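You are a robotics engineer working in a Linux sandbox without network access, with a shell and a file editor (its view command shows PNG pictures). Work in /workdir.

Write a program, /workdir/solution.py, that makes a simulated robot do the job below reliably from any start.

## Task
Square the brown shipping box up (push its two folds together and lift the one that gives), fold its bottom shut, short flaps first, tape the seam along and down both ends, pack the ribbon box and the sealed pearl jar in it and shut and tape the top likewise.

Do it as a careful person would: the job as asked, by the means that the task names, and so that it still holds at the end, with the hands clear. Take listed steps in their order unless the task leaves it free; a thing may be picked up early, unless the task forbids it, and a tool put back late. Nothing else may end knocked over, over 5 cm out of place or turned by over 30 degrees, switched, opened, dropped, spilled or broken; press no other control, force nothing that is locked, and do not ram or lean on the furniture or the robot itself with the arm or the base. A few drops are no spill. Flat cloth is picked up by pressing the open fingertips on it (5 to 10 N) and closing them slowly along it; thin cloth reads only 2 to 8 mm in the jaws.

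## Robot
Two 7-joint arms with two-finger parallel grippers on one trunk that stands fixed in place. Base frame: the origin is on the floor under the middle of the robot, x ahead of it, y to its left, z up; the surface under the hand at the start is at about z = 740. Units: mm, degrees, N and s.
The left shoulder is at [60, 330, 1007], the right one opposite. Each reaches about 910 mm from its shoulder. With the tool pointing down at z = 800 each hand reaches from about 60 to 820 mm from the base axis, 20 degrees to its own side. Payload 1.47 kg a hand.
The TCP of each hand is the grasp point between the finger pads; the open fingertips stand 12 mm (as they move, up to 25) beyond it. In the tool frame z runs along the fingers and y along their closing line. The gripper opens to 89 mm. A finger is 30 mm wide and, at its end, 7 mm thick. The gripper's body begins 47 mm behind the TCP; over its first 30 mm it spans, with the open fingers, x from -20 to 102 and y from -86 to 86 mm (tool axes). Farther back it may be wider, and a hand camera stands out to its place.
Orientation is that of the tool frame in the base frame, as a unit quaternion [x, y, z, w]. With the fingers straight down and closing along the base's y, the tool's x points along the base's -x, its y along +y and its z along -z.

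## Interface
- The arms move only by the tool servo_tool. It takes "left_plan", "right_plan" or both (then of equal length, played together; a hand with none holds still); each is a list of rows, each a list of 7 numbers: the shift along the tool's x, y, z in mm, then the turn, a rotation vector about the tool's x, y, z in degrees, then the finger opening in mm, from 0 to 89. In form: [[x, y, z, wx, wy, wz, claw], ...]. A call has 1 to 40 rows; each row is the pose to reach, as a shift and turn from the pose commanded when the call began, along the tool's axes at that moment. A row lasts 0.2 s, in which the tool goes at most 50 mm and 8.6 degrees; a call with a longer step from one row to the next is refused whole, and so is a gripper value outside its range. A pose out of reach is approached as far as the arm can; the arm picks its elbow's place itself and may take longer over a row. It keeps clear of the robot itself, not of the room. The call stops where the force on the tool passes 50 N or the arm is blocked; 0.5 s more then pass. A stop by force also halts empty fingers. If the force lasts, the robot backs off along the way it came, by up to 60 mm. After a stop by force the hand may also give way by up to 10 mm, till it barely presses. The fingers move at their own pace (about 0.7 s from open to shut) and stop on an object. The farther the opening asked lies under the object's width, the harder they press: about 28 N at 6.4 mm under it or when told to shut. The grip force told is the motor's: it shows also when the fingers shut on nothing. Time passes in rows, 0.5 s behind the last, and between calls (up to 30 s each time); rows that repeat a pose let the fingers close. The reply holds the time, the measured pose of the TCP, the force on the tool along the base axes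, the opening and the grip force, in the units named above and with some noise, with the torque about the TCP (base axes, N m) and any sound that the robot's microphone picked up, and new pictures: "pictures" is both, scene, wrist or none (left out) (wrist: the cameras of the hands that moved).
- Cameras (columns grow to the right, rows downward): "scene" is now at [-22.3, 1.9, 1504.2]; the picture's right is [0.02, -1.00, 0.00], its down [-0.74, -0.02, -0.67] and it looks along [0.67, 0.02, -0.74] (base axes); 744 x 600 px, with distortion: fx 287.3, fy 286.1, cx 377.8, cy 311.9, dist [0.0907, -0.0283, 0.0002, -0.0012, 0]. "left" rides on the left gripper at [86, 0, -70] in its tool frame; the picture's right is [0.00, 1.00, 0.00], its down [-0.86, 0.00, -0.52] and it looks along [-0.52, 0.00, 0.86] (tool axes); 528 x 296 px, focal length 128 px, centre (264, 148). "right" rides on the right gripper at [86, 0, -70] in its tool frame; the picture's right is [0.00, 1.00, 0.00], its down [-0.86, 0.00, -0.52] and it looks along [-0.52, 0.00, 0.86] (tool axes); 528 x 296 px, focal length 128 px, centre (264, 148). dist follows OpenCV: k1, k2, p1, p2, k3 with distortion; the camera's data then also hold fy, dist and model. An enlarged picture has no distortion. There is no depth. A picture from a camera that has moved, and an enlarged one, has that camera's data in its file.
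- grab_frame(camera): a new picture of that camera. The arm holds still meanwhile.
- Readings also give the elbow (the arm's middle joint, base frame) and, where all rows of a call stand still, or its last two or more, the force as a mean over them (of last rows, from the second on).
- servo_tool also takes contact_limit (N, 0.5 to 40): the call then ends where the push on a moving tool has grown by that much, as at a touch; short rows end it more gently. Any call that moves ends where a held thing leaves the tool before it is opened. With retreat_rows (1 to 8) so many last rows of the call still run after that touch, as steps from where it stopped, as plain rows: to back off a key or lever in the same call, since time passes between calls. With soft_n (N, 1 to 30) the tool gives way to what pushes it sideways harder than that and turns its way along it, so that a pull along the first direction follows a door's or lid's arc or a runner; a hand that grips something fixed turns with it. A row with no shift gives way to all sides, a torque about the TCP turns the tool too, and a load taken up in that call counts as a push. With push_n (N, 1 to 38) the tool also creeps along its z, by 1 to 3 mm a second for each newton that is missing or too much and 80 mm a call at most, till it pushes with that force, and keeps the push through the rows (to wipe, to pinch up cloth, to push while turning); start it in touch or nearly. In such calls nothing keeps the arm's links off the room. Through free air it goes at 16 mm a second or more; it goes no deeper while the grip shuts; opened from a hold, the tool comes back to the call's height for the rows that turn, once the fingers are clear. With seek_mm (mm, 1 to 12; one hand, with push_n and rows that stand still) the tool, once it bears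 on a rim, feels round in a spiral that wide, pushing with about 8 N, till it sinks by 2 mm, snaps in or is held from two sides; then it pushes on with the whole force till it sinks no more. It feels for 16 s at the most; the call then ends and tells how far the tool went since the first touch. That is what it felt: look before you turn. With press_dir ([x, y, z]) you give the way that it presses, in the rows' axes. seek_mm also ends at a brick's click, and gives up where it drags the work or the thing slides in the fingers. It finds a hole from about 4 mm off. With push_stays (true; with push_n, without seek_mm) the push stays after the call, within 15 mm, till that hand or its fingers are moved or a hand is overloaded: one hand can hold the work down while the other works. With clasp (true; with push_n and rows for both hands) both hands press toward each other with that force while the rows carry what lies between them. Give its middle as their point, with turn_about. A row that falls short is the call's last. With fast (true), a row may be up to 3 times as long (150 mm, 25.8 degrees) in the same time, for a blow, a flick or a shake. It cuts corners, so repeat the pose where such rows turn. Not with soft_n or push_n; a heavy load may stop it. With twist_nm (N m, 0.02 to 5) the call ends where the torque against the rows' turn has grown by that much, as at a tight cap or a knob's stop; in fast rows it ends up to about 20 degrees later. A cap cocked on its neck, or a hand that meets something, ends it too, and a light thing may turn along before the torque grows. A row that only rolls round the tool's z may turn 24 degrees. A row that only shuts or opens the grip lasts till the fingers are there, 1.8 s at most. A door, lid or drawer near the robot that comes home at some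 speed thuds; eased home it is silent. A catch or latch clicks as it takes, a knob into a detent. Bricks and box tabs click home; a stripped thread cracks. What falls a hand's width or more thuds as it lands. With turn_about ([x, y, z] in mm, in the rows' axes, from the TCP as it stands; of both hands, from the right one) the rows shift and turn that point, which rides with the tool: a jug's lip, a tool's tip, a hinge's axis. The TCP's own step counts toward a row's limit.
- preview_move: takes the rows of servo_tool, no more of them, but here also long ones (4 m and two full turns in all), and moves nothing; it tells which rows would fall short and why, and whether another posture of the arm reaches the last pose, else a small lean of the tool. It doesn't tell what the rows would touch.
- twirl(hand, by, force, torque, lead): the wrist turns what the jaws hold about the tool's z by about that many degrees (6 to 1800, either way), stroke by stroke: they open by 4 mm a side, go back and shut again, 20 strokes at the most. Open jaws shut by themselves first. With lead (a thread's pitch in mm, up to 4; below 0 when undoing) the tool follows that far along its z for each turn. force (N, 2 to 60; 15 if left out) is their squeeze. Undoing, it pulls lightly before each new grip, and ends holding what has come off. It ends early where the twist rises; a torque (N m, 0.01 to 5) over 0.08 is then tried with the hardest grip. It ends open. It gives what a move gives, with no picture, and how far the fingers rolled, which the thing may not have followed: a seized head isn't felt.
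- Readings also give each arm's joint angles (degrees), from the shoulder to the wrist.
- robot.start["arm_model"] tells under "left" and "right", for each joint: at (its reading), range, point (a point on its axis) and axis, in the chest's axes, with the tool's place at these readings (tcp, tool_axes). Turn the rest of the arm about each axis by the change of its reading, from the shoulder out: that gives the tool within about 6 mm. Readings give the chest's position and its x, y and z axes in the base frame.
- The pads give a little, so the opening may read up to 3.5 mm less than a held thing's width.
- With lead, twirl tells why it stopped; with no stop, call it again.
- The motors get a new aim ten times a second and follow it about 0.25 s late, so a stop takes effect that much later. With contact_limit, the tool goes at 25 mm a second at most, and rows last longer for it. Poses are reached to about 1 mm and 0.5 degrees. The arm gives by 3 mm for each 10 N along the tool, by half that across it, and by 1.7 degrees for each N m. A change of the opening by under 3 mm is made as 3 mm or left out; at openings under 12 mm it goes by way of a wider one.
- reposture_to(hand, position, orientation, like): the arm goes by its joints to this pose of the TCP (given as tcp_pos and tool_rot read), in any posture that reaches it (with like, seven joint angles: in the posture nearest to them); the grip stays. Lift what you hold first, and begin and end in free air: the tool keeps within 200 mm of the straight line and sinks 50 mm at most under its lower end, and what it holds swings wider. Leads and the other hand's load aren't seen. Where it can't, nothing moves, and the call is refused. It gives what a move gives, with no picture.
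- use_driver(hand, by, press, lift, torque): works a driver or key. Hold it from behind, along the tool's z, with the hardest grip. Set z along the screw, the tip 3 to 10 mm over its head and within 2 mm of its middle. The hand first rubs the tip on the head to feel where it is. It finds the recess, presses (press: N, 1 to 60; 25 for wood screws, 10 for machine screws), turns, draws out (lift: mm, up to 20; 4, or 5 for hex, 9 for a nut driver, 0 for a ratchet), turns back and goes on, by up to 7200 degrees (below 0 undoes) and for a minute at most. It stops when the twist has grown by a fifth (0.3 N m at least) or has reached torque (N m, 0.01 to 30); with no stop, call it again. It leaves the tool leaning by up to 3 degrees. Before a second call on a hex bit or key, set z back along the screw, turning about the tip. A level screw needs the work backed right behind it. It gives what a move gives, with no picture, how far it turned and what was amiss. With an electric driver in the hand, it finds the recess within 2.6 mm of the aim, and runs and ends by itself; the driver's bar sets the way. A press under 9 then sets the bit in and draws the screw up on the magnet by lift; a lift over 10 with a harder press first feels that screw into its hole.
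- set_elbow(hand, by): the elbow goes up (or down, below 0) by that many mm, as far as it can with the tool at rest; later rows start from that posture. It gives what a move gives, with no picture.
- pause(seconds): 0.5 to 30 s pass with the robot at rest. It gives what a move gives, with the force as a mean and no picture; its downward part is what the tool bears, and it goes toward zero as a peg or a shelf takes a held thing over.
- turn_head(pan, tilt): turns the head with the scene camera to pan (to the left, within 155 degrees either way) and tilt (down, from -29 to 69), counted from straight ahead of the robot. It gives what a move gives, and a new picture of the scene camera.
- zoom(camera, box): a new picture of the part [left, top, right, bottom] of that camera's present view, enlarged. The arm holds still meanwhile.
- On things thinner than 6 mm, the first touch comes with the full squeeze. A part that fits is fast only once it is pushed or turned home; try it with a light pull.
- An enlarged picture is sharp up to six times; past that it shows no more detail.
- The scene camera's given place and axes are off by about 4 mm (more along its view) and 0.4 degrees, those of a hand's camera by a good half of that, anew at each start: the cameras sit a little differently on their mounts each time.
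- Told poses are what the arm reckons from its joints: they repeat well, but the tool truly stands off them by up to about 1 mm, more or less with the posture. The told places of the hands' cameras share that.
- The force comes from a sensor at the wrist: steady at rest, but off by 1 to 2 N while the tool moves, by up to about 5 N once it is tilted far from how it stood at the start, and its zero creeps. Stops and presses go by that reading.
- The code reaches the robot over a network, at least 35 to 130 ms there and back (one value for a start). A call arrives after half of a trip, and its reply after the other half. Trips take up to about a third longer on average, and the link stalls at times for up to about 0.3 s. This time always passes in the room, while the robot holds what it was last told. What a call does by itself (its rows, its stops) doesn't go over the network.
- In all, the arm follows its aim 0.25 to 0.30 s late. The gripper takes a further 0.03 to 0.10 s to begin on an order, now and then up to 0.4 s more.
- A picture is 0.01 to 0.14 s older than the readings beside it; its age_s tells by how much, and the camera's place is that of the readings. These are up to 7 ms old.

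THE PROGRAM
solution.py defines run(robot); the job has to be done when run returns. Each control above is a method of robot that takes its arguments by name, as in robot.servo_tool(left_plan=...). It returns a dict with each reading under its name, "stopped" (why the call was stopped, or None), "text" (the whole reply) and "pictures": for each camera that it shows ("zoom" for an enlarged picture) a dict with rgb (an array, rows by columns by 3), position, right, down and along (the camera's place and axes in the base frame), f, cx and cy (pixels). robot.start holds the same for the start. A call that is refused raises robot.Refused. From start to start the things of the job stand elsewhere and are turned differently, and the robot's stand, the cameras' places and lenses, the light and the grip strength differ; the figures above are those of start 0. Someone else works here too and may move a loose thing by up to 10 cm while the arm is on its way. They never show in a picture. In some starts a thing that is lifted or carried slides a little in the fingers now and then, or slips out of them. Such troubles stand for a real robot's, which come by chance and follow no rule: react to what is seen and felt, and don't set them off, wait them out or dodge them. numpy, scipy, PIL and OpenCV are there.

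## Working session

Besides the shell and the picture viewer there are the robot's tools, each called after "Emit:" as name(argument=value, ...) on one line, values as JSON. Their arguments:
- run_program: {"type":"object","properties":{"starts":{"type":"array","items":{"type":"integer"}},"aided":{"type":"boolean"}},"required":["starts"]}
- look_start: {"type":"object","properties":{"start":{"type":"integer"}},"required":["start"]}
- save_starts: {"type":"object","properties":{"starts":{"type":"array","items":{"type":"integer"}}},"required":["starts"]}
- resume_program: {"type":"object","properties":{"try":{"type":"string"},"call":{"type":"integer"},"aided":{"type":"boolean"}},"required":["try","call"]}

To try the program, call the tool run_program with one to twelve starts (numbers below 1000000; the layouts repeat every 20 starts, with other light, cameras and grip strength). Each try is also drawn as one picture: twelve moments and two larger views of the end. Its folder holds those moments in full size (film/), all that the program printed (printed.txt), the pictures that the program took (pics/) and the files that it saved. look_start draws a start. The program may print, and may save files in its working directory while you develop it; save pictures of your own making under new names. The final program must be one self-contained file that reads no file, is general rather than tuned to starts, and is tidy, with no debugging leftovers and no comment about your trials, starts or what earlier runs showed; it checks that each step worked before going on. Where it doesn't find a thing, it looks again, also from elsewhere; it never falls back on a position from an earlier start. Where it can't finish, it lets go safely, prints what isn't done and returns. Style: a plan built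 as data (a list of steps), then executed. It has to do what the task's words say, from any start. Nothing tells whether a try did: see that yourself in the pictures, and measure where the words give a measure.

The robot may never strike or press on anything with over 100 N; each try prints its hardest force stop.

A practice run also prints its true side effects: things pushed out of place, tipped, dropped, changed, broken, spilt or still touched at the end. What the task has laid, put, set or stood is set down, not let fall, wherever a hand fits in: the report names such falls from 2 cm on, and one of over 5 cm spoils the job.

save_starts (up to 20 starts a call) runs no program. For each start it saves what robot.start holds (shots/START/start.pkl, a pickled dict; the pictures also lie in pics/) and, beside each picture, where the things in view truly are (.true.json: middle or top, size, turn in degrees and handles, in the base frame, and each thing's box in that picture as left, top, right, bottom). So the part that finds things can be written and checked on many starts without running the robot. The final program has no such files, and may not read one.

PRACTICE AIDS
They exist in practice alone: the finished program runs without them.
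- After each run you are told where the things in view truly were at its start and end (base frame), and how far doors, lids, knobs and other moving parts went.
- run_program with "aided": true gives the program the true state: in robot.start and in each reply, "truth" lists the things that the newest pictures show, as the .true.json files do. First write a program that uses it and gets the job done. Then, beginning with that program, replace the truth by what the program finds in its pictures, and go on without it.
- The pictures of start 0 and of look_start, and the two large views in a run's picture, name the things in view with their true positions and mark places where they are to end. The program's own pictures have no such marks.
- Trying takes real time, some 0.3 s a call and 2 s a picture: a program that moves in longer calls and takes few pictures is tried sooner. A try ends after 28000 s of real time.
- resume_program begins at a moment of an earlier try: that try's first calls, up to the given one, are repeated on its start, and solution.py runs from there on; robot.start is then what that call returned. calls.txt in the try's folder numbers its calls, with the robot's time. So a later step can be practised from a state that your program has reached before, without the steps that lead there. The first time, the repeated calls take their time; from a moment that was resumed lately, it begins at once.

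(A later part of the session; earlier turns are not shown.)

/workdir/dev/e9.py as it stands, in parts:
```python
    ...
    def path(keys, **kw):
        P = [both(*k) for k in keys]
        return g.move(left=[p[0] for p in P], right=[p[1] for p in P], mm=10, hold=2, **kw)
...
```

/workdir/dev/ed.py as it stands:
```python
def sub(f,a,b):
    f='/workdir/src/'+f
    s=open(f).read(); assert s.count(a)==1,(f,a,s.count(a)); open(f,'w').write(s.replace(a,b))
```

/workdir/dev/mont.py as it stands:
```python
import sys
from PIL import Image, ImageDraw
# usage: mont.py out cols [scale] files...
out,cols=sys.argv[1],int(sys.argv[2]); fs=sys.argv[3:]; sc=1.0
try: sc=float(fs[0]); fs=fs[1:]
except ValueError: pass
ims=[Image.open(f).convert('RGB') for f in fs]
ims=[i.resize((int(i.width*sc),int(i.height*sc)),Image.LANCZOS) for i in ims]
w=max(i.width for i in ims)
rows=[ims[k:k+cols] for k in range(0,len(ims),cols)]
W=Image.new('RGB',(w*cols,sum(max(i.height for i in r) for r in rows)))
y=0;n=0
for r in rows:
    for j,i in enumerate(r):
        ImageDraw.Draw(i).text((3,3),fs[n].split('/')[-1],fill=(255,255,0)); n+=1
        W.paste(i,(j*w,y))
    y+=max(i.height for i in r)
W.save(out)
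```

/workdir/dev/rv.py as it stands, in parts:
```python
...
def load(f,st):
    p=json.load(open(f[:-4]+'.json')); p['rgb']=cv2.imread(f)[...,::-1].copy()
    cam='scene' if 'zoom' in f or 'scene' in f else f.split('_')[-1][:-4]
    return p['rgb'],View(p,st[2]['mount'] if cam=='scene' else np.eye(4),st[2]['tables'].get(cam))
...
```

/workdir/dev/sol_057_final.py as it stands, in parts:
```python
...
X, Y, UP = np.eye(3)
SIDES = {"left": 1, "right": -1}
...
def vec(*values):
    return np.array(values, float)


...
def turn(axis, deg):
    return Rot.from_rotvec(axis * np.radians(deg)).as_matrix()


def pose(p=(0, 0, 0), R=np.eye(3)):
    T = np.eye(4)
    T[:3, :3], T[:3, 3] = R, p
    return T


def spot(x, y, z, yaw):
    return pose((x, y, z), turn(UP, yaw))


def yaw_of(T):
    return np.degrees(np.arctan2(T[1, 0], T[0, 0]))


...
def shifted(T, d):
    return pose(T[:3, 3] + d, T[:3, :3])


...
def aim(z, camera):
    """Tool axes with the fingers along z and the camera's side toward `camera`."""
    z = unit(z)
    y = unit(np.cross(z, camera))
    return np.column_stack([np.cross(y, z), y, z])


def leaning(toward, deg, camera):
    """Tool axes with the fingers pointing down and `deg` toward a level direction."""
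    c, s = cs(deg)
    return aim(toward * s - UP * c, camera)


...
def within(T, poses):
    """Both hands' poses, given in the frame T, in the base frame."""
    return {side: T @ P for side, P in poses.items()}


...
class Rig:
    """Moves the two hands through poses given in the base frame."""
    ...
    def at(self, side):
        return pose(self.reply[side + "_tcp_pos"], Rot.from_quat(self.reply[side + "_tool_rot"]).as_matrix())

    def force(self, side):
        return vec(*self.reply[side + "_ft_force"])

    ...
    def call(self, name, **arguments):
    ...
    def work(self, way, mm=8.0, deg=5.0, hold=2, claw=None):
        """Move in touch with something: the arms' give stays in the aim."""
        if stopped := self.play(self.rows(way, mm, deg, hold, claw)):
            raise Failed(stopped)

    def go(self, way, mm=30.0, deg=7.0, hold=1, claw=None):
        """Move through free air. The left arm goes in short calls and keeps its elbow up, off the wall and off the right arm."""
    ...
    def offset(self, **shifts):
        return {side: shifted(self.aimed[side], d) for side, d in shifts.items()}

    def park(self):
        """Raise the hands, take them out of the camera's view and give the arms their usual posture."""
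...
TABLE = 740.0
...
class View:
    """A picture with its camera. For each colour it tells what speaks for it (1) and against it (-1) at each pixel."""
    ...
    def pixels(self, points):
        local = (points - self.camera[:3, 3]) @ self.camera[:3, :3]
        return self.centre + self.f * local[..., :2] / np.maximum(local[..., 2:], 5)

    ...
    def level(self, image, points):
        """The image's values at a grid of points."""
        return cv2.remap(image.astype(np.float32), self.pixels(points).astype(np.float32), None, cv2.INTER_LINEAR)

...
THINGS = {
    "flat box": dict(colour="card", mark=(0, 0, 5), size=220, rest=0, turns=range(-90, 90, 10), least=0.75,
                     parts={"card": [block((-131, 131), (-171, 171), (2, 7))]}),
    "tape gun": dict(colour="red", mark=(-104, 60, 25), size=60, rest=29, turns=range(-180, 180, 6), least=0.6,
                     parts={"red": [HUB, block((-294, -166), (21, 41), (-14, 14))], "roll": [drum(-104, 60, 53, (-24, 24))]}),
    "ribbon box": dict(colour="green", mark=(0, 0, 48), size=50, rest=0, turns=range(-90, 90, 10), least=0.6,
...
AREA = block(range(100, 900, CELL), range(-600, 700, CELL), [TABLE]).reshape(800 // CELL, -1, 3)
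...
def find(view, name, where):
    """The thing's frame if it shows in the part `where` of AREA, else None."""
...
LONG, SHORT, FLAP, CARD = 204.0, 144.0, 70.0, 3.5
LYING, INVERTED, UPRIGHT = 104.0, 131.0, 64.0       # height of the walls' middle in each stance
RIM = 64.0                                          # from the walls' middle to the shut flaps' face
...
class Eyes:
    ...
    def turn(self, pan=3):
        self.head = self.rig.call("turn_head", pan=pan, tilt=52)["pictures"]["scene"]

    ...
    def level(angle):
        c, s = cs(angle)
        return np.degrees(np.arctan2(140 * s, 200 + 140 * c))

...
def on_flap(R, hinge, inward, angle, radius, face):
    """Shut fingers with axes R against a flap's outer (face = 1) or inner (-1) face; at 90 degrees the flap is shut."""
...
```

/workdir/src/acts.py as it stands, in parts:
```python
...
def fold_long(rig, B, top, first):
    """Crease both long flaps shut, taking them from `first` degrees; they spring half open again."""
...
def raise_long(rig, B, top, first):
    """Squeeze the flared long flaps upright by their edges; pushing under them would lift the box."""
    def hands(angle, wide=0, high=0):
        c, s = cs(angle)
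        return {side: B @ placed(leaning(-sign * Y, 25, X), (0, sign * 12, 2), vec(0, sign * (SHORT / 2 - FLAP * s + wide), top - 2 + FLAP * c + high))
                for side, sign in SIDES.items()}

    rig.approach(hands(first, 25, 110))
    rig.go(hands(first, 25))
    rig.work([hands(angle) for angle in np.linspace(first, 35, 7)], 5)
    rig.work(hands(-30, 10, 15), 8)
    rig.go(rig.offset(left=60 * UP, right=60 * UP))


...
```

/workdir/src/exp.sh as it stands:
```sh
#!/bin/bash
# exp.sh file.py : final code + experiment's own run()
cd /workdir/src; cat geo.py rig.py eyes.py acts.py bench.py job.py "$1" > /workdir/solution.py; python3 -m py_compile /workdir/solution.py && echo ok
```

```bash
cd /workdir && cat > dev/seq.py <<'E'
import sys
for run in sys.argv[1:]:
    out=[];k=0
    for l in open(f'/workdir/runs/{run}/calls.txt'):
        n,t,_,name=l.split()[:4]
        c={'servo_tool':'.','grab_frame':'G','zoom':'Z','turn_head':'H','reposture_to':'R','set_elbow':'e'}.get(name,'?')
        out.append(c)
    s=''.join(out)
    print(run)
    for i in range(0,len(s),100): print(f'{i+1:4d}',' '.join(s[j:j+10] for j in range(i,min(i+100,len(s)),10)))
E
python3 dev/seq.py 057_start114 057_start115 057_start118 057_start127 057_start116 057_start136
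```

```text
057_start114
   1 .RRHZ...Z. .Z..ZZ...Z .......... ..ZZ.e.Z.. .......... .Z.e.e.eZ. .......... .RRZZ..... Z......... .Z..Z.....
 101 ..ZZ..G.G. .G.G.....e ......GZ.. G......... .......... .......... G......... .......... .......... ..G......G
 201 ........RZ ZZ...Z.... .......... RZZ...Z... .......... RRZZ..Z... .......... Z...Z..... ..ZZZ.G.G. ..Z......G
 301 ..ZZ.G.G.. .Z......G. .Z.....Z.. ........Z. .Z......Z. .Z.......R ZZ..G.G..G .G.....e.. ....GZ..G. ..........
 401 .......... .......... ..G....... .......... .......... .....G.... ...ZZZGGHZ HHZHZGGHZH HZHZGGHZHH ZHZGGHZHHZ
 501 HZGGHZHHZH ZGGHZHHZH
057_start115
   1 .RRHZ...Z. .Z..Z...Z. ......Z... Z.......ZZ ...Z...... ......ZZ.e ..Z....... .....RZ.e. e.eZ...... ......RZZ.
 101 ....Z..... .....Z..Z. ......ZZ.. G.G..G.G.. .......e.G Z..eG.e... .......... .......... ........G. ..........
 201 .......... .......... ..G....... ZZZ......Z ......Z... ...Z...... Z......Z.. ....
057_start118
   1 .eRRHZ...Z ..Z..Z...Z .......Z.. .Z.......Z Z...Z..... .......RZZ .e.e.eZ... .......... RZZ.....Z. .........R
 101 Z...Z..... ..ZZ..G.G. .G.G.....Z .......... ..Z....... ....ZZZ..G .G..G.G... ......GZ.. G......... ..........
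 201 .......... ..G....... .......... .......... .........G .....G.... ....RZZZ.. .Z........ .....RZZ.. .Z........
 301 .....RRZZ. ..Z....... .......Z.. .Z.......Z ZZ.G.G...Z ......G..R ZZGGHZHHZH ZZGGHZHHZH ZZGGHZHHZH ZZGGHZH.G.
 401 G...Z..... .G..Z..... Z......... .Z...Z.... ..Z...Z... ....ZZ..G. G..G.G.... ......GZ.. G......... ..........
 501 .......... ...G...... .......... .......... .......... .G....G... ...ZZZ.... .......Z
057_start127
   1 .RRHZ...Z. .Z..Z...Z. ......RZ.. .Z.......R Z...Z..... ..ZZ...Z.. .......... ZZ..Z..... .......RZ. .e.Z......
 101 ......RRZZ .....Z.... ......Z... Z.......ZZ ..G.G..G.G ....e..... .GZ..G.... .......... .......... ........G.
 201 .......... .......... .......... .....G.... .G........ RZZZ...Z.. .......... .RZZ...Z.. .......... .RRZZ...Z.
 301 ......ZZZ. G.G...Z... ...G..ZZ.G .G...Z.... ..G..Z.... .Z........ ..Z...Z... ...Z...Z.. .....ZZ..G .G..G.G...
 401 .RZ....... .....ZZZ.. G.G..G.G.. .......GZ. .G........ .......... .......... .....G.... .......... ..........
 501 .......... G.....G... .....RZZ
057_start116
   1 .eRRHZ...Z ..Z..Z...Z .......RZZ ...Z...... ......ZZ.e .Z........ .....Z.e.e .Z........ ....RZZ... ..Z.......
 101 ...Z...Z.. .....ZZ..G .G..G.G... ......e.GZ ..G....... .......... .......... ...G...... .......... ..........
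 201 .........G .....G.... ....RZZZ.. .Z........ .....RZZ.. .Z........ .....RZZ.. .Z........ .....Z...Z .......ZZZ
 301 .G.G...Z.. ....G..Z.G ..ZZ.GZ.G. ..Z......G ..RZ.....Z ........Z. ....Z..... .....Z...Z ......Z... Z.......ZZ
 401 ..G.G..G.G .......... GZ..G..... .......... .......... ....G..... .......... .......... ........G. ...G......
 501 ..ZZ
057_start136
   1 .eRRHZ...Z ..Z..Z...Z .......RZZ ...Z...... ......ZZ.e .Z........ .....Z.e.e .Z........ ....ZZ.... .Z........
 101 ..Z...Z... ....RZZ..G .G..G.G... .......GZ. .G........ .......... .......... .....G.... .......... ..........
 201 .......... ....G..... G........R ZZZ...Z... .......... RZZ...Z... .......... RZZ...Z... .......... Z...Z.....
 301 ..ZZZ.G.G. ..Z......G ..ZZ.GZ.G. ..Z......G ..RZ.....Z ........Z. ....Z..... .....Z...Z ......Z... Z.......ZZ
 401 ..G.G..G.G .......... GZ..G..... .......... .......... .......G.. .......... .......... .......... ......G...
 501 .G........ ZZ
```

```bash
cd /workdir && cat > dev/pc.py <<'E'
"""pc.py RUN call... : picture file taken at that call (final-build runs too)."""
import sys, glob
def table(run):
    calls=[l.split() for l in open(f'/workdir/runs/{run}/calls.txt') if l.strip()]
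    calls=[int(c[0]) for c in calls if c[3] in ('zoom','grab_frame')]
    P=[p for p in sorted(glob.glob(f'/workdir/runs/{run}/pics/*.png')) if not p.endswith('_scene.png') and not p.split('/')[-1].startswith('000_')]
    assert len(calls)==len(P),(len(calls),len(P))
    return dict(zip(calls,P))
if __name__=='__main__':
    T=table(sys.argv[1])
    print(*(T[max(k for k in T if k<=int(n))] for n in sys.argv[2:]))
E
python3 dev/mont.py pics/m1.png 3 0.6 $(python3 dev/pc.py 057_start116 324 326 344 350 359 365 ) ; python3 dev/mont.py pics/m2.png 3 0.6 $(python3 dev/pc.py 057_start118 362 363 364 366 397 399) ; sed -n 340,366p runs/057_start116/calls.txt | tr '\n' ';'
```

```text
340 605.4 s grab_frame;341 606.2 s servo_tool;342 610.4 s servo_tool;343 611.7 s reposture_to;344 611.7 s zoom;345 614.2 s servo_tool;346 615.8 s servo_tool;347 617.4 s servo_tool;348 619.0 s servo_tool;349 620.6 s servo_tool;350 620.6 s zoom;351 622.1 s servo_tool;352 623.4 s servo_tool;353 628.4 s servo_tool;354 630.8 s servo_tool;355 632.4 s servo_tool;356 633.8 s servo_tool;357 635.4 s servo_tool;358 638.8 s servo_tool;359 638.9 s zoom;360 642.2 s servo_tool;361 643.8 s servo_tool;362 645.4 s servo_tool;363 647.0 s servo_tool;364 648.6 s servo_tool;365 648.7 s zoom;366 650.0 s servo_tool;
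```

View /workdir/pics/m1.png

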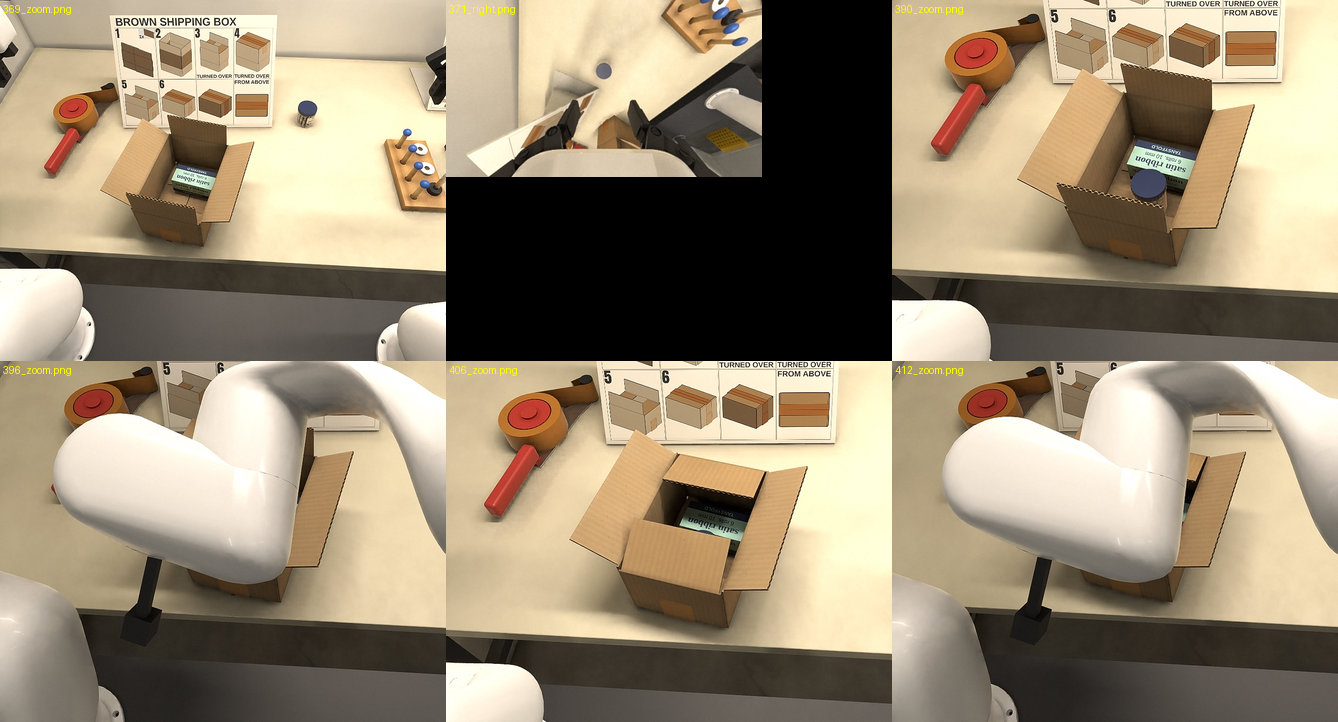

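View /workdir/pics/m2.png

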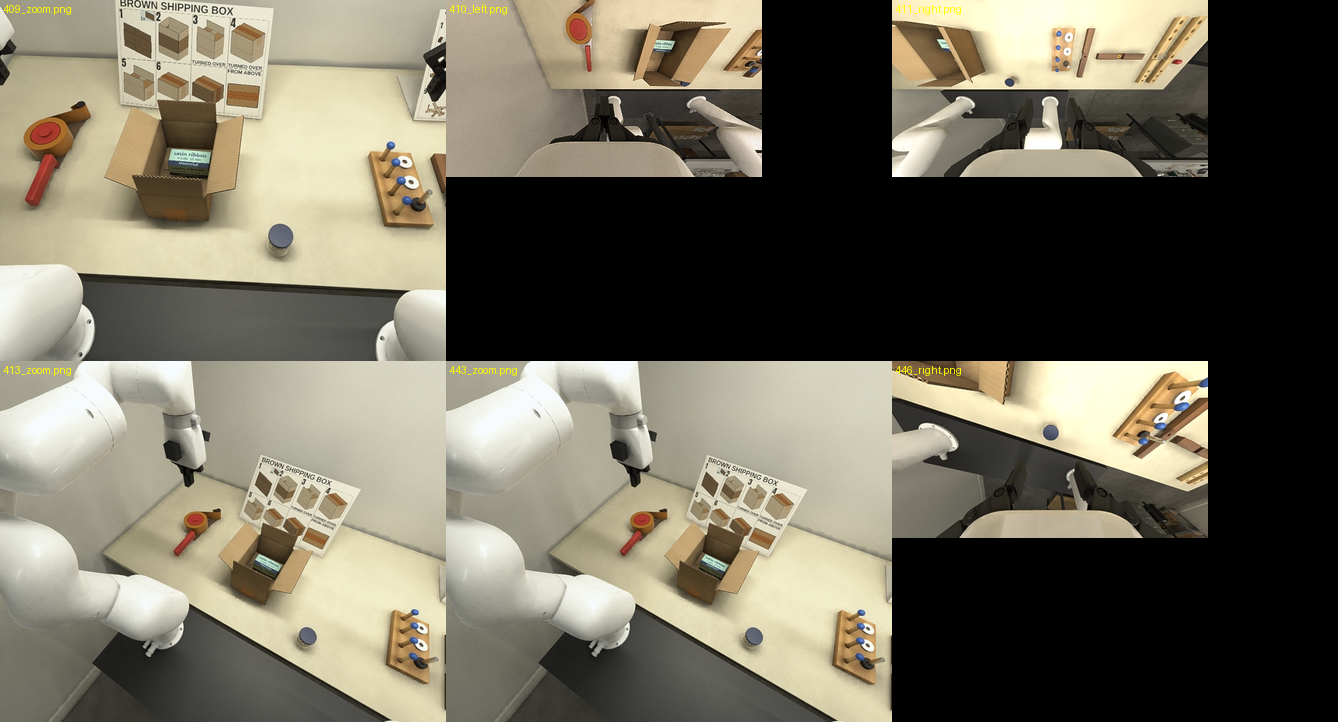

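```bash
cd /workdir && for f in runs/05[14]_start*/log.txt runs/048_start*/log.txt; do awk -v f=$f '/== .* short flaps/{on=1;k=0;next} /== /{on=0} on&&/ box /&&!k{b=$0; sub(/.*\(([0-9]+), \[/,"",b); b=substr(b,1,24)} on&&/crease/{k++; if(k==2){s=$0; sub(/\|.*/,"",s); gsub(/ +/," ",s); gsub(/, /,",",s); gsub(/w[0-9.]+/,"",s); sub(/crease:[0-9]+/,"",s); o=o " || " b s}} END{print substr(f,6,12) o}' $f; done | cut -c1-260
```

```text
051_start20/ || 441.4, 59.1], (2.1), (2. 75  l[583,67,994] F[0.4,-0.3,0.1]  r[300,51,992] F[0.1,-0.6,0.4]   || 445.0, 65.9], (-2.1), (- 300  l[587,63,925] F[0.7,-1.1,-0.2]  r[304,68,926] F[0.4,-0.5,0.5]  
051_start24/ || 441.2, 99.0], (2.1), (1. 74  l[583,107,993] F[0.0,0.1,-0.2]  r[300,91,993] F[-0.2,0.2,-0.5]   || 442.8, 91.5], (-2.5), (- 323  l[584,87,926] F[0.2,-0.1,0.0]  r[301,95,925] F[0.0,0.4,-0.2]  
051_start26/ || 442.3, 60.0], (1.2), (0. 74  l[583,65,993] F[-0.7,0.5,0.3]  r[301,55,993] F[0.3,0.1,-0.2]   || 442.4, 61.2], (-2.3), (- 303  l[584,58,926] F[-0.2,0.2,-0.3]  r[301,64,925] F[0.6,-0.2,-0.1]  
051_start27/ || 445.2, 119.9], (0.9), (2 89  l[587,125,992] F[-0.5,-0.1,0.6]  r[304,115,993] F[-0.4,0.2,-0.5]  
051_start29/ || 441.6, 98.1], (1.7), (0. 117  l[582,105,992] F[0.6,0.4,0.3]  r[300,92,993] F[0.2,0.3,-0.3]   || 443.4, 103.1], (-2.5), ( 361  l[585,100,926] F[0.3,0.3,-0.3]  r[303,107,926] F[0.0,-0.3,-0.3]  
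051_start32/ || 442.7, 59.6], (0.5), (1. 103  l[584,62,992] F[0.0,0.0,0.0]  r[301,56,993] F[0.1,-0.1,0.2]   || 445.0, 65.1], (-2.5), (- 335  l[587,60,926] F[-0.3,0.4,0.1]  r[303,69,926] F[0.5,-0.3,-0.3]  
051_start36/ || 391.8, 139.2], (-1.2), ( 93  l[534,138,993] F[-0.1,0.1,0.1]  r[251,140,992] F[-0.1,-0.1,-0.3]   || 360.1, 145.3], (-10.1),  343  l[499,123,926] F[-0.3,-0.1,-0.2]  r[221,168,926] F[-0.2,0.1,-0.2]  
051_start37/ || 442.0, 59.2], (0.8), (1. 76  l[584,64,992] F[-0.1,0.1,0.2]  r[300,55,992] F[0.2,-0.2,-0.1]   || 444.1, 65.1], (-2.7), (- 305  l[586,60,925] F[-0.1,-0.1,0.3]  r[303,69,926] F[0.4,-0.6,-0.3]  
051_start38/ || 441.2, 99.3], (1.6), (1. 76  l[583,106,993] F[-0.2,-0.2,0.4]  r[300,93,992] F[0.1,-0.1,-0.2]  
051_start39/ || 445.0, 138.7], (2.5), (3 75  l[586,148,993] F[0.8,-0.2,0.1]  r[304,130,992] F[0.0,0.0,0.2]   || 442.7, 144.6], (-2.1), ( 303  l[584,142,926] F[1.3,-0.2,0.4]  r[302,147,926] F[0.3,0.1,-0.1]  
051_start41/ || 392.8, 100.0], (-1.7), ( 91  l[534,98,992] F[0.1,0.1,0.4]  r[252,101,993] F[-0.1,0.1,0.3]   || 356.3, 96.9], (-10.4), ( 344  l[495,74,925] F[0.3,-0.5,0.3]  r[217,121,925] F[0.1,-0.1,0.0]  
051_start55/ || 417.6, 59.1], (1.1), (0. 104  l[559,65,993] F[-0.4,0.0,-0.1]  r[276,53,993] F[0.3,0.4,0.3]   || 382.5, 59.4], (-5.9), (- 347  l[523,47,925] F[0.2,-0.5,-0.4]  r[242,71,925] F[0.3,-0.6,-0.1]  
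054_start28/ || 440.3, 79.1], (1.3), (0. 75  l[582,86,992] F[-0.6,0.2,0.1]  r[299,74,992] F[0.3,0.1,0.3]   || 442.6, 76.0], (-2.1), (- 326  l[583,73,925] F[0.0,-0.5,-0.7]  r[302,78,926] F[0.1,0.0,0.2]  
054_start30/ || 443.4, 99.9], (1.3), (0. 92  l[585,106,993] F[-0.2,-0.1,0.2]  r[302,94,992] F[-0.6,0.4,0.8]   || 442.3, 102.2], (-2.0), ( 326  l[584,100,926] F[0.2,-0.1,0.5]  r[300,104,925] F[0.1,0.8,0.3]  
054_start33/ || 440.9, 98.9], (1.2), (1. 77  l[582,104,992] F[0.1,-0.1,-0.3]  r[300,93,993] F[-0.3,0.3,0.0]   || 443.3, 96.7], (-2.7), (- 309  l[585,93,926] F[0.6,-0.4,-0.8]  r[302,101,926] F[-0.3,0.5,0.3]  
054_start34/ || 440.0, 59.1], (1.0), (1. 80  l[582,64,992] F[-0.6,-0.2,-0.1]  r[299,55,992] F[0.0,0.4,0.2]   || 420.6, 67.7], (-1.8), (- 327  l[562,66,925] F[-0.4,-0.1,-0.4]  r[280,70,926] F[0.6,0.6,0.1]  
054_start47/ || 440.6, 119.5], (1.1), (1 88  l[581,125,993] F[0.4,0.5,-0.1]  r[299,115,993] F[-0.4,0.3,0.0]   || 443.5, 125.4], (-2.6), ( 324  l[585,122,926] F[0.4,0.3,0.0]  r[302,129,926] F[-0.5,0.5,-0.2]  
054_start56/ || 394.0, 118.4], (-4.5), ( 95  l[535,109,992] F[-0.2,0.7,0.1]  r[254,126,992] F[1.0,-0.1,0.4]   || 364.7, 116.4], (-12.7),  381  l[503,88,925] F[-0.4,0.7,-0.1]  r[227,144,926] F[1.5,-0.1,0.8]  
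054_start57/ || 440.9, 58.9], (0.7), (1. 76  l[583,63,992] F[0.2,0.0,0.4]  r[300,55,993] F[0.1,0.0,0.5]   || 443.0, 66.3], (-3.3), (- 307  l[585,60,926] F[0.4,-0.2,0.0]  r[303,72,926] F[-0.1,-0.1,0.4]  
054_start58/ || 445.1, 139.1], (2.4), (3 91  l[586,147,993] F[0.2,0.1,-0.1]  r[304,131,993] F[-0.2,-0.3,-0.1]   || 409.4, 147.2], (-3.5), ( 345  l[551,142,925] F[0.3,0.1,0.0]  r[269,154,926] F[-0.2,0.0,0.2]  
054_start61/ || 392.2, 99.6], (-6.6), (2 92  l[533,86,993] F[-0.3,0.2,-0.2]  r[252,113,993] F[0.3,-0.1,-0.1]   || 359.6, 107.2], (-13.5),  347  l[497,76,926] F[0.1,0.5,-0.1]  r[221,138,926] F[-0.2,0.1,-0.2]  
054_start75/ || 419.0, 120.4], (0.5), (1 107  l[560,123,992] F[0.5,0.0,-0.1]  r[277,117,993] F[-0.3,-0.9,0.1]   || 386.2, 125.6], (-10.2),  355  l[526,103,926] F[-0.1,-0.3,0.1]  r[247,148,926] F[-0.5,-1.1,0.1]  
048_start1/l || 396.8, 99.5], (0.4), (2. 68  l[476,99,915] F[-3.1,-0.5,2.2]  r[320,99,916] F[2.8,0.4,2.8]   || 363.6, 94.3], (-10.9), ( 272  l[441,79,848] F[-3.1,0.1,2.3]  r[288,109,849] F[3.5,1.4,2.2]  
048_start10/ || 443.1, 117.7], (1.6), (1 69  l[522,119,915] F[-2.9,-0.2,2.5]  r[366,115,917] F[3.2,0.7,3.0]   || 442.9, 120.3], (-2.7), ( 253  l[522,116,848] F[-2.4,-0.6,1.7]  r[366,123,850] F[2.9,0.6,2.7]  
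048_start12/ || 443.9, 59.8], (0.6), (1. 81  l[522,60,915] F[-2.4,-0.3,1.9]  r[368,58,916] F[2.4,0.4,3.1]   || 444.8, 65.1], (-2.4), (- 276  l[523,60,848] F[-3.1,0.0,2.3]  r[368,68,850] F[3.2,0.6,3.6]  
048_start13/ || 440.9, 99.4], (1.7), (3. 90  l[520,101,915] F[-2.6,-0.4,2.0]  r[364,97,917] F[3.5,0.8,2.5]   || 444.5, 102.4], (-1.2), ( 273  l[523,100,848] F[-3.2,-0.6,2.3]  r[368,104,850] F[2.9,0.2,2.7]  
048_start14/ || 439.9, 59.0], (1.9), (2. 59  l[518,61,915] F[-3.3,-0.4,2.0]  r[362,57,915] F[3.5,0.3,2.5]   || 426.3, 66.7], (-0.3), (- 259  l[504,65,848] F[-3.7,0.3,2.5]  r[349,68,850] F[3.9,0.0,3.0]  
048_start15/ || 417.2, 59.5], (1.3), (1. 79  l[496,61,915] F[-2.3,-1.3,2.5]  r[340,57,916] F[2.6,0.8,2.5]  
048_start6/l || 442.7, 59.4], (1.4), (1. 56  l[521,60,916] F[-2.4,-0.6,2.7]  r[365,58,916] F[3.6,0.7,2.7]   || 444.6, 56.2], (-2.7), (- 244  l[523,52,847] F[-2.1,0.5,2.9]  r[369,60,850] F[3.2,0.1,2.8]  
048_start7/l || 439.6, 119.5], (1.9), (2 77  l[518,120,915] F[-3.1,-0.6,2.4]  r[363,117,917] F[3.2,0.6,2.2]   || 442.3, 123.7], (-1.9), ( 269  l[521,119,847] F[-2.8,0.1,2.1]  r[366,126,850] F[3.4,1.0,2.6]  
048_start8/l || 443.0, 79.7], (1.8), (2. 56  l[522,80,915] F[-2.9,-0.7,1.8]  r[367,77,916] F[2.8,-0.8,2.4]   || 441.5, 83.5], (-1.6), (- 242  l[520,80,849] F[-3.3,-0.6,2.7]  r[366,86,850] F[3.0,-1.1,2.5]  
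048_start9/l || 441.4, 98.1], (1.6), (2. 91  l[520,100,915] F[-3.2,-0.7,2.0]  r[364,96,916] F[3.1,0.2,2.9]   || 442.5, 96.8], (-2.6), (- 281  l[521,92,849] F[-4.3,-0.7,3.3]  r[366,101,850] F[3.6,0.1,2.8]  
```

```bash
cd /workdir && cat > dev/t118.py <<'E'
from rv import *
import pc
T=pc.table('057_start118')
def ld(f,table=None):
    p=json.load(open(f[:-4]+'.json')); p['rgb']=cv2.imread(f)[...,::-1].copy(); return View(p,np.eye(4),table)
first=ld(T[6]); v=ld(T[362],first.table)
where=AREA[...,0]>200
th=THINGS['pearl jar']
patch_=cv2.blur(v.level(v.colours['navy'],AREA+62*UP),(9,9))
for k in range(3):
    i=np.unravel_index(np.argmax(np.where(where,patch_,-2)),patch_.shape); print(AREA[i],patch_[i], find(v,'pearl jar',where) is not None)
    where=where&(np.linalg.norm(AREA-AREA[i],axis=2)>60)
px=v.pixels(vec(261,-91,802)).astype(int); print(px); 
rgb=cv2.imread(T[362])[...,::-1]
print(rgb[px[1]-14:px[1]+15:7,px[0]-14:px[0]+15:7].reshape(-1,3).tolist()); print(np.round(v.colours['navy'][px[1]-14:px[1]+15:7,px[0]-14:px[0]+15:7],1)); print(np.round(v.red[px[1]-14:px[1]+15:7,px[0]-14:px[0]+15:7],2), first.table)
E
dev/py dev/t118.py
```

```text
[270. -85. 740.] 0.4005615 False
[ 205. -600.  740.] 0.0 False
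[ 205. -535.  740.] 0.0 False
[471 398]
[[101, 105, 119], [98, 104, 117], [97, 102, 116], [94, 99, 114], [114, 115, 109], [104, 109, 122], [102, 107, 119], [100, 105, 118], [97, 103, 117], [95, 98, 112], [106, 111, 122], [102, 108, 119], [102, 107, 120], [101, 105, 118], [99, 105, 117], [111, 115, 127], [108, 114, 124], [103, 109, 120], [103, 107, 119], [91, 91, 89], [104, 99, 82], [43, 44, 46], [84, 86, 92], [55, 54, 47], [170, 162, 135]]
[[ 0.9  0.8  1.   1.  -1. ]
 [ 0.7  0.5  0.8  0.9  1. ]
 [ 0.4  0.4  0.7  0.8  0.6]
 [ 0.3  0.3  0.4  0.6 -1. ]
 [-1.  -0.9 -0.3 -1.  -1. ]]
[[-0.07 -0.09 -0.08 -0.09 -0.04]
 [-0.08 -0.08 -0.08 -0.09 -0.07]
 [-0.08 -0.09 -0.08 -0.08 -0.08]
 [-0.07 -0.08 -0.08 -0.07 -0.03]
 [ 0.01 -0.05 -0.06 -0.02  0.01]] [ 0.03634202 -0.18578945  5.3209276 ]
```

```bash
cd /workdir && cat dev/ch.py; cat dev/ed.py; cat dev/py; for f in runs/05[14]_start*/log.txt; do awk -v f=$f '/== .* short flaps/{on=1;k=0;next} /== /{on=0} on&&/crease/&&!/stopped/{split($0,a," "); if(a[2]!=p){k++; p=a[2]; if(k==2){s=$0; sub(/\|.*/,"",s); gsub(/ +/," ",s); gsub(/, /,",",s); gsub(/w[0-9.]+/,"",s); sub(/crease:[0-9]+/,"",s); o=s}}} END{print substr(f,6,12) o}' $f; done | cut -c1-120 | awk '$3 ~ /^l\[4[0-9]/'
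```

```text
"""First wide views of all runs, with the things found in them."""
from rv import *
import os,re
def views():
    seen={}
    for d in sorted(glob.glob('/workdir/runs/0*_start*')):
        n=int(re.search(r'start(\d+)',d)[1]); r=int(os.path.basename(d)[:3])
        z=sorted(glob.glob(d+'/pics/*_zoom.png'))
        if r>=46 and z and int(os.path.basename(z[0])[:3])<9 and r not in (50,52,53,55): seen[n]=z[0]
    for n,f in sorted(seen.items()):
        p=json.load(open(f[:-4]+'.json')); p['rgb']=cv2.imread(f)[...,::-1].copy()
        yield n,p
def things(n,v):
    c=f'/tmp/things_{n}.pkl'
    if not os.path.exists(c): pickle.dump({k:find(v,k,AREA[...,0]>200) for k in THINGS},open(c,'wb'))
    return pickle.load(open(c,'rb'))
def sub(f,a,b):
    f='/workdir/src/'+f
    s=open(f).read(); assert s.count(a)==1,(f,a,s.count(a)); open(f,'w').write(s.replace(a,b))
#!/bin/bash
PYTHONPATH=$PYTHONPATH:/workdir/dev exec python3 "$@"
051_start36/ 344  l[438,134,847] F[-2.9,0.7,2.3]  r[284,156,849] F[3.0,0.0,2.6]  
051_start41/ 345  l[434,85,848] F[-2.6,-0.2,3.1]  r[280,108,849] F[2.6,-0.8,2.5]  
051_start55/ 348  l[461,53,848] F[-2.7,-0.4,1.6]  r[307,65,851] F[3.3,-0.6,2.9]  
054_start34/ 328  l[499,68,848] F[-3.5,-0.9,2.0]  r[344,67,850] F[3.5,0.3,2.6]  
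054_start56/ 382  l[442,102,847] F[-2.7,1.0,1.6]  r[289,131,849] F[3.3,0.1,2.5]  
054_start58/ 346  l[488,145,848] F[-2.5,0.5,2.7]  r[332,149,849] F[3.0,0.2,3.1]  
054_start61/ 348  l[436,92,848] F[-2.8,1.3,2.8]  r[285,123,849] F[3.0,0.1,2.9]  
054_start75/ 356  l[465,114,847] F[-2.8,0.1,2.5]  r[311,136,849] F[2.2,-1.2,3.1]  
```

```bash
cd /workdir && cat > src/x4.py <<'E'


def run(robot):
    rig = Rig(robot); rig.claw = dict.fromkeys(SIDES, 0)
    top = UPRIGHT + RIM
    def local(angle):
        tilt, radius = np.interp(angle, (100, 160), (16, 3)), np.interp(angle, (0, 75, 165), (48, 38, 44))
        return {side: on_flap(turn(X, -7 * sign) @ leaning(-sign * X, tilt, sign * X), vec(sign * LONG / 2, 0, top - 6), -sign * X, angle, radius, 1)
                for side, sign in SIDES.items()}
    Bs = [shifted(rig.at(s), -70 * UP) @ np.linalg.inv(local(-20)[s]) for s in SIDES]
    B = spot(*(Bs[0][:2, 3] + Bs[1][:2, 3]) / 2, TABLE, yaw_of(Bs[0]))
    print(np.round(B[:3, 3]), yaw_of(B))
    hands = lambda a: within(B, local(a))
    rig.go(hands(-20), 15)
    rig.work([hands(a) for a in np.linspace(-20, 110, 14)])
    for a in (120, 130, 140, 150, 156, 161, 166, 171):
        rig.work(hands(a), hold=3)
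        r = rig.reply
        print(a, *(f"{s[0]}{np.round(rig.at(s)[:3,3]).tolist()} F{np.round(rig.force(s),1).tolist()} T{np.round(r[s+'_wrist_torque'],2).tolist()} J{np.round(r[s+'_joint angles']).astype(int).tolist()} e{np.round(r[s+'_elbow']).astype(int).tolist()}" for s in SIDES))
        if max(np.linalg.norm(rig.force(s)) for s in SIDES) > 15: break
    for c in ("left", "right", "scene"): rig.call("grab_frame", camera=c)
E
src/exp.sh x4.py
```

```text
ok
```

Emit:
resume_program(try="057_start136", call=350, aided=true)

```text
start 136: the program ran to its end; ended at 651 s after 8 calls; force stops 0; side effects: order carton left top is still touched; order carton right top is still touched; picture: runs/058_start136/film.png
truly, at the start (base frame, mm): brown shipping box middle [357.0, 210.0, 742.0], turned -62.0 degrees; ribbon box middle [496.0, -120.0, 764.0], turned 36.0 degrees; brown shipping box inside top [309.0, 185.0, 813.0], turned -62.0 degrees; sealed pearl jar middle [639.0, -178.0, 771.0], turned -32.0 degrees; brown shipping box left top flap middle [425.0, 280.0, 748.0], turned to 0.0 degrees (shut 90.0, open 0.0); swift spindle middle [415.0, -467.0, 790.0], turned 90.0 degrees; brown shipping box front top flap middle [442.0, 255.0, 742.0], turned to 0.0 degrees (shut 90.0, open 0.0); yarn peg middle [395.0, -415.0, 789.0], turned 90.0 degrees; yarn peg middle [445.0, -415.0, 789.0], turned 90.0 degrees; red tape gun middle [568.0, 469.0, 769.0], turned -9.0 degrees; bearing ring middle [475.0, -467.0, 768.0], turned 90.0 degrees; yarn peg middle [495.0, -415.0, 789.0], turned 90.0 degrees; upper foot middle [450.0, -565.0, 753.0], turned -2.0 degrees; brown shipping box left wall middle [343.0, 237.0, 748.0], turned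 to 2.0 degrees (shut 90.0, open 0.0); yarn peg middle [545.0, -415.0, 789.0], turned 90.0 degrees; bearing ring middle [535.0, -467.0, 768.0], turned 90.0 degrees
truly, at the end (base frame, mm): brown shipping box middle [374.0, 198.0, 802.0], turned -13.0 degrees; ribbon box middle [397.0, 110.0, 771.0], turned 77.0 degrees; brown shipping box right top flap middle [425.0, 111.0, 862.0], turned to 85.9 degrees (shut 90.0, open 0.0); brown shipping box left top flap middle [297.0, 144.0, 862.0], turned to 86.1 degrees (shut 90.0, open 0.0); brown shipping box left wall middle [262.0, 150.0, 802.0], turned to 87.2 degrees (shut 90.0, open 0.0); brown shipping box right wall middle [460.0, 104.0, 802.0], turned to 87.2 degrees (shut 90.0, open 0.0); brown shipping box back top flap middle [341.0, 28.0, 883.0], turned to -56.6 degrees (shut 90.0, open 0.0); brown shipping box front top flap middle [381.0, 228.0, 881.0], turned to -59.2 degrees (shut 90.0, open 0.0); brown shipping box back wall middle [348.0, 57.0, 802.0], turned to 92.8 degrees (shut 90.0, open 0.0); brown shipping box right bottom flap middle [425.0, 111.0, 746.0], turned to 90.0 degrees (shut 90.0, open 0.0); leaflet middle [693.0, 132.0, 873.0], turned -86.0 degrees; red tape gun middle [569.0, 466.0, 769.0], turned -10.0 degrees
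truly, parts that move: brown shipping box left top flap turns from 90 (shut) to 0 (open) degrees: 0 at the start, 0 to 86.1 on the way, 86.1 at the end; brown shipping box front top flap turns from 90 (shut) to 0 (open) degrees: 0 at the start, -111.8 to 4.1 on the way, -59.2 at the end; brown shipping box left wall turns from 90 (shut) to 0 (open) degrees: 2 at the start, 2 to 135 on the way, 87.2 at the end; brown shipping box left bottom flap turns from 90 (shut) to 0 (open) degrees: 0 at the start, 0 to 168.7 on the way, 90 at the end; brown shipping box back top flap turns from 90 (shut) to 0 (open) degrees: 0 at the start, -107.1 to 0.5 on the way, -56.6 at the end; brown shipping box front bottom flap turns from 90 (shut) to 0 (open) degrees: 0 at the start, 0 to 90.6 on the way, 90.3 at the end; brown shipping box back wall turns from 90 (shut) to 0 (open) degrees: 178 at the start, 45 to 178 on the way, 92.8 at the end; brown shipping box right bottom flap turns from 90 (shut) to 0 (open) degrees: -0 at the start, -0 to 166.2 on the way, 90 at the end
[359. 126. 740.] -13.23304639161603
120 l[438.0, 110.0, 889.0] F[5.6, -1.5, 10.1] T[-0.07, -0.16, -0.01] J[12, 6, 15, 123, 9, 60, 7] e[136, 301, 1293] r[282.0, 144.0, 889.0] F[-8.2, -3.0, 12.1] T[-0.02, 0.28, 0.05] J[39, 11, 30, 121, -24, 43, -82] e[123, -245, 1285]
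130 l[437.0, 110.0, 888.0] F[2.6, 0.4, 17.3] T[-0.1, -0.19, 0.0] J[12, 4, 15, 125, 9, 57, 7] e[127, 302, 1296] r[284.0, 144.0, 888.0] F[-9.5, -4.8, 19.1] T[-0.1, 0.38, 0.09] J[38, 12, 30, 121, -21, 42, -85] e[126, -245, 1285]
```

```bash
cd /workdir; for f in runs/05[14]_start*/log.txt; do awk -v f=$f '/== 13 /{on=1;k=0;next} /== 14 /{on=0} on&&/  box /{k++; s=$0; sub(/.*true/,"",s); sub(/\[[^]]*\]/,"",s); e=$0; sub(/\) true.*/,"",e); sub(/.*\[/,"",e); if(k==2) print substr(f,6,12), e, s}' $f; done | cut -c1-170
```

```text
051_start20/ 90.0, 91.0, 101.0, 90.0]  None -1.0 ftf=90 ltf=90
051_start24/ 90.0, 90.0, 97.0, 90.0]   -2.0 btf=90 ftf=90 ltf=90 rtf=91
051_start26/ 90.0, 93.0, 103.0, 90.0]  None -1.0 ftf=90 ltf=90
051_start29/ 90.0, 92.0, 101.0, 90.0]   -2.0 btf=90 ftf=90 ltf=90 rtf=91
051_start32/ 90.0, 106.0, 100.0, 90.0]  None -2.0 ftf=90 ltf=90
051_start36/ 90.0, 91.0, 100.0, 90.0]   -9.0 btf=90 ftf=90 ltf=91 rtf=91
051_start37/ 91.0, 90.0, 104.0, 82.0]  None -2.0 ftf=90 ltf=90
051_start39/ 90.0, 89.0, 102.0, 92.0]   -3.0 btf=90 ftf=90 ltf=91 lw=87 rtf=90
051_start41/ 90.0, 90.0, 44.0, 32.0]   -10.0 ftf=41 ltf=91 rtf=89
054_start28/ 92.0, 92.0, 8.0, 6.0]   -1.0 btf=7 ftf=6 ltf=90 rtf=91
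054_start30/ 90.0, 93.0, 8.0, 6.0]   -1.0 ftf=7 ltf=90 rtf=90
054_start33/ 90.0, 100.0, 8.0, 6.0]   -2.0 btf=6 ftf=6 ltf=90 rtf=91
054_start34/ 90.0, 99.0, 9.0, 5.0]   -1.0 btf=6 ftf=7 ltf=90
054_start47/ 90.0, 102.0, 9.0, 5.0]   -2.0 ftf=7 ltf=88 rtf=91
054_start56/ 90.0, 90.0, 7.0, 7.0]   -13.0 btf=7 ftf=6 ltf=92 rtf=92
054_start57/ 90.0, 114.0, 9.0, 5.0]   -2.0 btf=6 ftf=7 ltf=90
054_start58/ 90.0, 109.0, 8.0, 6.0]   -3.0 ftf=7 ltf=92 rtf=92
054_start61/ 90.0, 93.0, 9.0, 5.0]   -13.0 ftf=6 ltf=90 rtf=90
054_start75/ 90.0, 97.0, 9.0, 5.0]   -10.0 btf=6 ftf=7 ltf=90 lw=87 rtf=91
```

```bash
cd /workdir && python3 - <<'E'
import sys; sys.path.insert(0,'dev')
from ed import sub
sub('acts.py','''    """Squeeze the flared long flaps upright by their edges; pushing under them would lift the box."""''','''    """Squeeze the flared long flaps nearly upright, so that they guide the short ones in. Pushing under them would lift the box."""''')
sub('acts.py','np.linspace(first, 35, 7)], 5)\n    rig.work(hands(-30, 10, 15), 8)','np.linspace(first, 5, 6)], 5)\n    rig.work(hands(-40, 10, 15), 8)')
E
cat > src/x4.py <<'E'


def run(robot):
    rig = Rig(robot); rig.claw = dict.fromkeys(SIDES, 0)
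    top = UPRIGHT + RIM
    def local(angle):
        tilt, radius = np.interp(angle, (100, 160), (16, 3)), np.interp(angle, (0, 75, 165), (48, 38, 44))
        return {side: on_flap(turn(X, -7 * sign) @ leaning(-sign * X, tilt, sign * X), vec(sign * LONG / 2, 0, top - 6), -sign * X, angle, radius, 1)
                for side, sign in SIDES.items()}
    def truth():
        r = rig.call("grab_frame", camera="scene")
        print({t["name"][19:]: t["now"] for t in r["truth"] if "now" in t and "box" in t["name"]})
    Bs = [shifted(rig.at(s), -70 * UP) @ np.linalg.inv(local(-20)[s]) for s in SIDES]
    B = spot(*(Bs[0][:2, 3] + Bs[1][:2, 3]) / 2, TABLE, yaw_of(Bs[0]))
    between = {"right": pose((400, B[1, 3] - 220, 1110), aim(-UP, Y))}
    rig.go([rig.offset(left=20 * UP, right=20 * UP), between]); rig.park(); truth()
    raise_long(rig, B, top, -64); rig.park(); truth()
    hands = lambda a: within(B, local(a))
    rig.go([between, {side: shifted(T, 70 * UP) for side, T in hands(-20).items()}])
    rig.go(hands(-20), 15)
    rig.work([hands(a) for a in np.linspace(-20, 60, 9)])
    for a in (70, 80, 90, 100, 110, 120, 130, 150, 171):
        rig.work(hands(a), hold=2)
        print(a, *(f"{s[0]} F{np.round(rig.force(s),1).tolist()}" for s in SIDES))
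        if max(np.linalg.norm(rig.force(s)) for s in SIDES) > 15: break
    rig.work([hands(x) for x in np.linspace(a, 55, 9)], 9)
    rig.go([rig.offset(left=110 * UP, right=110 * UP), between]); rig.park(); truth()
    fold_long(rig, B, top, -25); rig.park(); truth()
E
src/exp.sh x4.py
```

```text
ok
```

Emit:
resume_program(try="057_start136", call=350, aided=true)

```text
start 136: the program crashed; ended at 719 s after 43 calls; force stops 1, the hardest at 61 N; side effects: order carton back top is still touched; order carton front top is still touched; picture: runs/059_start136/film.png
truly, at the start (base frame, mm): brown shipping box middle [357.0, 210.0, 742.0], turned -62.0 degrees; ribbon box middle [496.0, -120.0, 764.0], turned 36.0 degrees; brown shipping box inside top [309.0, 185.0, 813.0], turned -62.0 degrees; sealed pearl jar middle [639.0, -178.0, 771.0], turned -32.0 degrees; brown shipping box left top flap middle [425.0, 280.0, 748.0], turned to 0.0 degrees (shut 90.0, open 0.0); swift spindle middle [415.0, -467.0, 790.0], turned 90.0 degrees; brown shipping box front top flap middle [442.0, 255.0, 742.0], turned to 0.0 degrees (shut 90.0, open 0.0); yarn peg middle [395.0, -415.0, 789.0], turned 90.0 degrees; yarn peg middle [445.0, -415.0, 789.0], turned 90.0 degrees; red tape gun middle [568.0, 469.0, 769.0], turned -9.0 degrees; bearing ring middle [475.0, -467.0, 768.0], turned 90.0 degrees; yarn peg middle [495.0, -415.0, 789.0], turned 90.0 degrees; upper foot middle [450.0, -565.0, 753.0], turned -2.0 degrees; brown shipping box left wall middle [343.0, 237.0, 748.0], turned to 2.0 degrees (shut 90.0, open 0.0); yarn peg middle [545.0, -415.0, 789.0], turned 90.0 degrees; bearing ring middle [535.0, -467.0, 768.0], turned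 90.0 degrees
truly, at the end (base frame, mm): brown shipping box middle [381.0, 199.0, 803.0], turned -13.0 degrees; ribbon box middle [401.0, 115.0, 771.0], turned 75.0 degrees; sealed pearl jar middle [346.0, 126.0, 777.0], turned 71.0 degrees; brown shipping box front top flap middle [380.0, 197.0, 899.0], turned to 3.7 degrees (shut 90.0, open 0.0); brown shipping box back top flap middle [350.0, 61.0, 899.0], turned to 3.7 degrees (shut 90.0, open 0.0); brown shipping box right top flap middle [441.0, 112.0, 885.0], turned to 43.0 degrees (shut 90.0, open 0.0); brown shipping box left top flap middle [289.0, 146.0, 885.0], turned to 43.0 degrees (shut 90.0, open 0.0); brown shipping box back wall middle [349.0, 59.0, 802.0], turned to 90.2 degrees (shut 90.0, open 0.0); brown shipping box left wall middle [266.0, 152.0, 803.0], turned to 89.8 degrees (shut 90.0, open 0.0); brown shipping box right wall middle [464.0, 106.0, 802.0], turned to 89.8 degrees (shut 90.0, open 0.0); brown shipping box right bottom flap middle [430.0, 114.0, 746.0], turned to 90.0 degrees (shut 90.0, open 0.0); leaflet middle [693.0, 132.0, 873.0], turned -86.0 degrees; red tape gun middle [569.0, 466.0, 769.0], turned -10.0 degrees
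truly, parts that move: brown shipping box left top flap turns from 90 (shut) to 0 (open) degrees: 0 at the start, 0 to 81.4 on the way, 43 at the end; brown shipping box front top flap turns from 90 (shut) to 0 (open) degrees: 0 at the start, -59.2 to 14.4 on the way, 3.7 at the end; brown shipping box left wall turns from 90 (shut) to 0 (open) degrees: 2 at the start, 2 to 89.8 on the way, 89.8 at the end; brown shipping box right top flap turns from 90 (shut) to 0 (open) degrees: 1.2 at the start, 1.2 to 80.5 on the way, 43 at the end; brown shipping box right wall turns from 90 (shut) to 0 (open) degrees: 87.2 at the start, 87.2 to 89.8 on the way, 89.8 at the end; brown shipping box back top flap turns from 90 (shut) to 0 (open) degrees: -56.6 at the start, -56.6 to 13.1 on the way, 3.7 at the end; brown shipping box back wall turns from 90 (shut) to 0 (open) degrees: 92.8 at the start, 90.2 to 92.8 on the way, 90.2 at the end; brown shipping box right bottom flap turns from 90 (shut) to 0 (open) degrees: 90 at the start, 90 to 90 on the way, 90 at the end
{'front top flap': -59.2, 'left top flap': 0.0, 'right top flap': 1.2, 'left wall': 87.2}
{'front top flap': -6.9, 'left top flap': 0.0, 'right top flap': 1.2, 'back top flap': -7.6}
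70 l F[0.5, 0.3, 4.8] r F[-0.4, 0.7, 5.7]
80 l F[1.2, -0.4, 4.1] r F[0.1, 0.3, 5.9]
90 l F[3.3, -1.2, 2.8] r F[-1.4, 1.8, 4.8]
100 l F[3.4, -0.4, 2.6] r F[-2.6, 1.4, 4.2]
110 l F[4.8, -1.9, 4.9] r F[-6.1, -1.1, 8.3]
120 l F[5.1, -1.6, 9.6] r F[-8.0, -2.3, 12.6]
{'front top flap': -7.0, 'left top flap': 43.0, 'right top flap': 43.0, 'back top flap': -7.6}
Traceback (most recent call last):
  File "solution.py", line 1390, in run
    fold_long(rig, B, top, -25); rig.park(); truth()
    ~~~~~~~~~^^^^^^^^^^^^^^^^^^
  File "solution.py", line 645, in fold_long
    crease(rig, hands, first, 96, 25)
    ~~~~~~^^^^^^^^^^^^^^^^^^^^^^^^^^^
  File "solution.py", line 613, in crease
    rig.work([hands(angle) for angle in np.linspace(first, bend, int(abs(bend - first) / 10) + 2)], hold=4)
    ~~~~~~~~^^^^^^^^^^^^^^^^^^^^^^^^^^^^^^^^^^^^^^^^^^^^^^^^^^^^^^^^^^^^^^^^^^^^^^^^^^^^^^^^^^^^^^^^^^^^^^^
  File "solution.py", line 174, in work
    raise Failed(stopped)
<run_path>.Failed: stopped in row 14 (right hand): the force on the tool passed its limit at 61 N (the readings are from after the stop); the commanded pose is now the measured one
```

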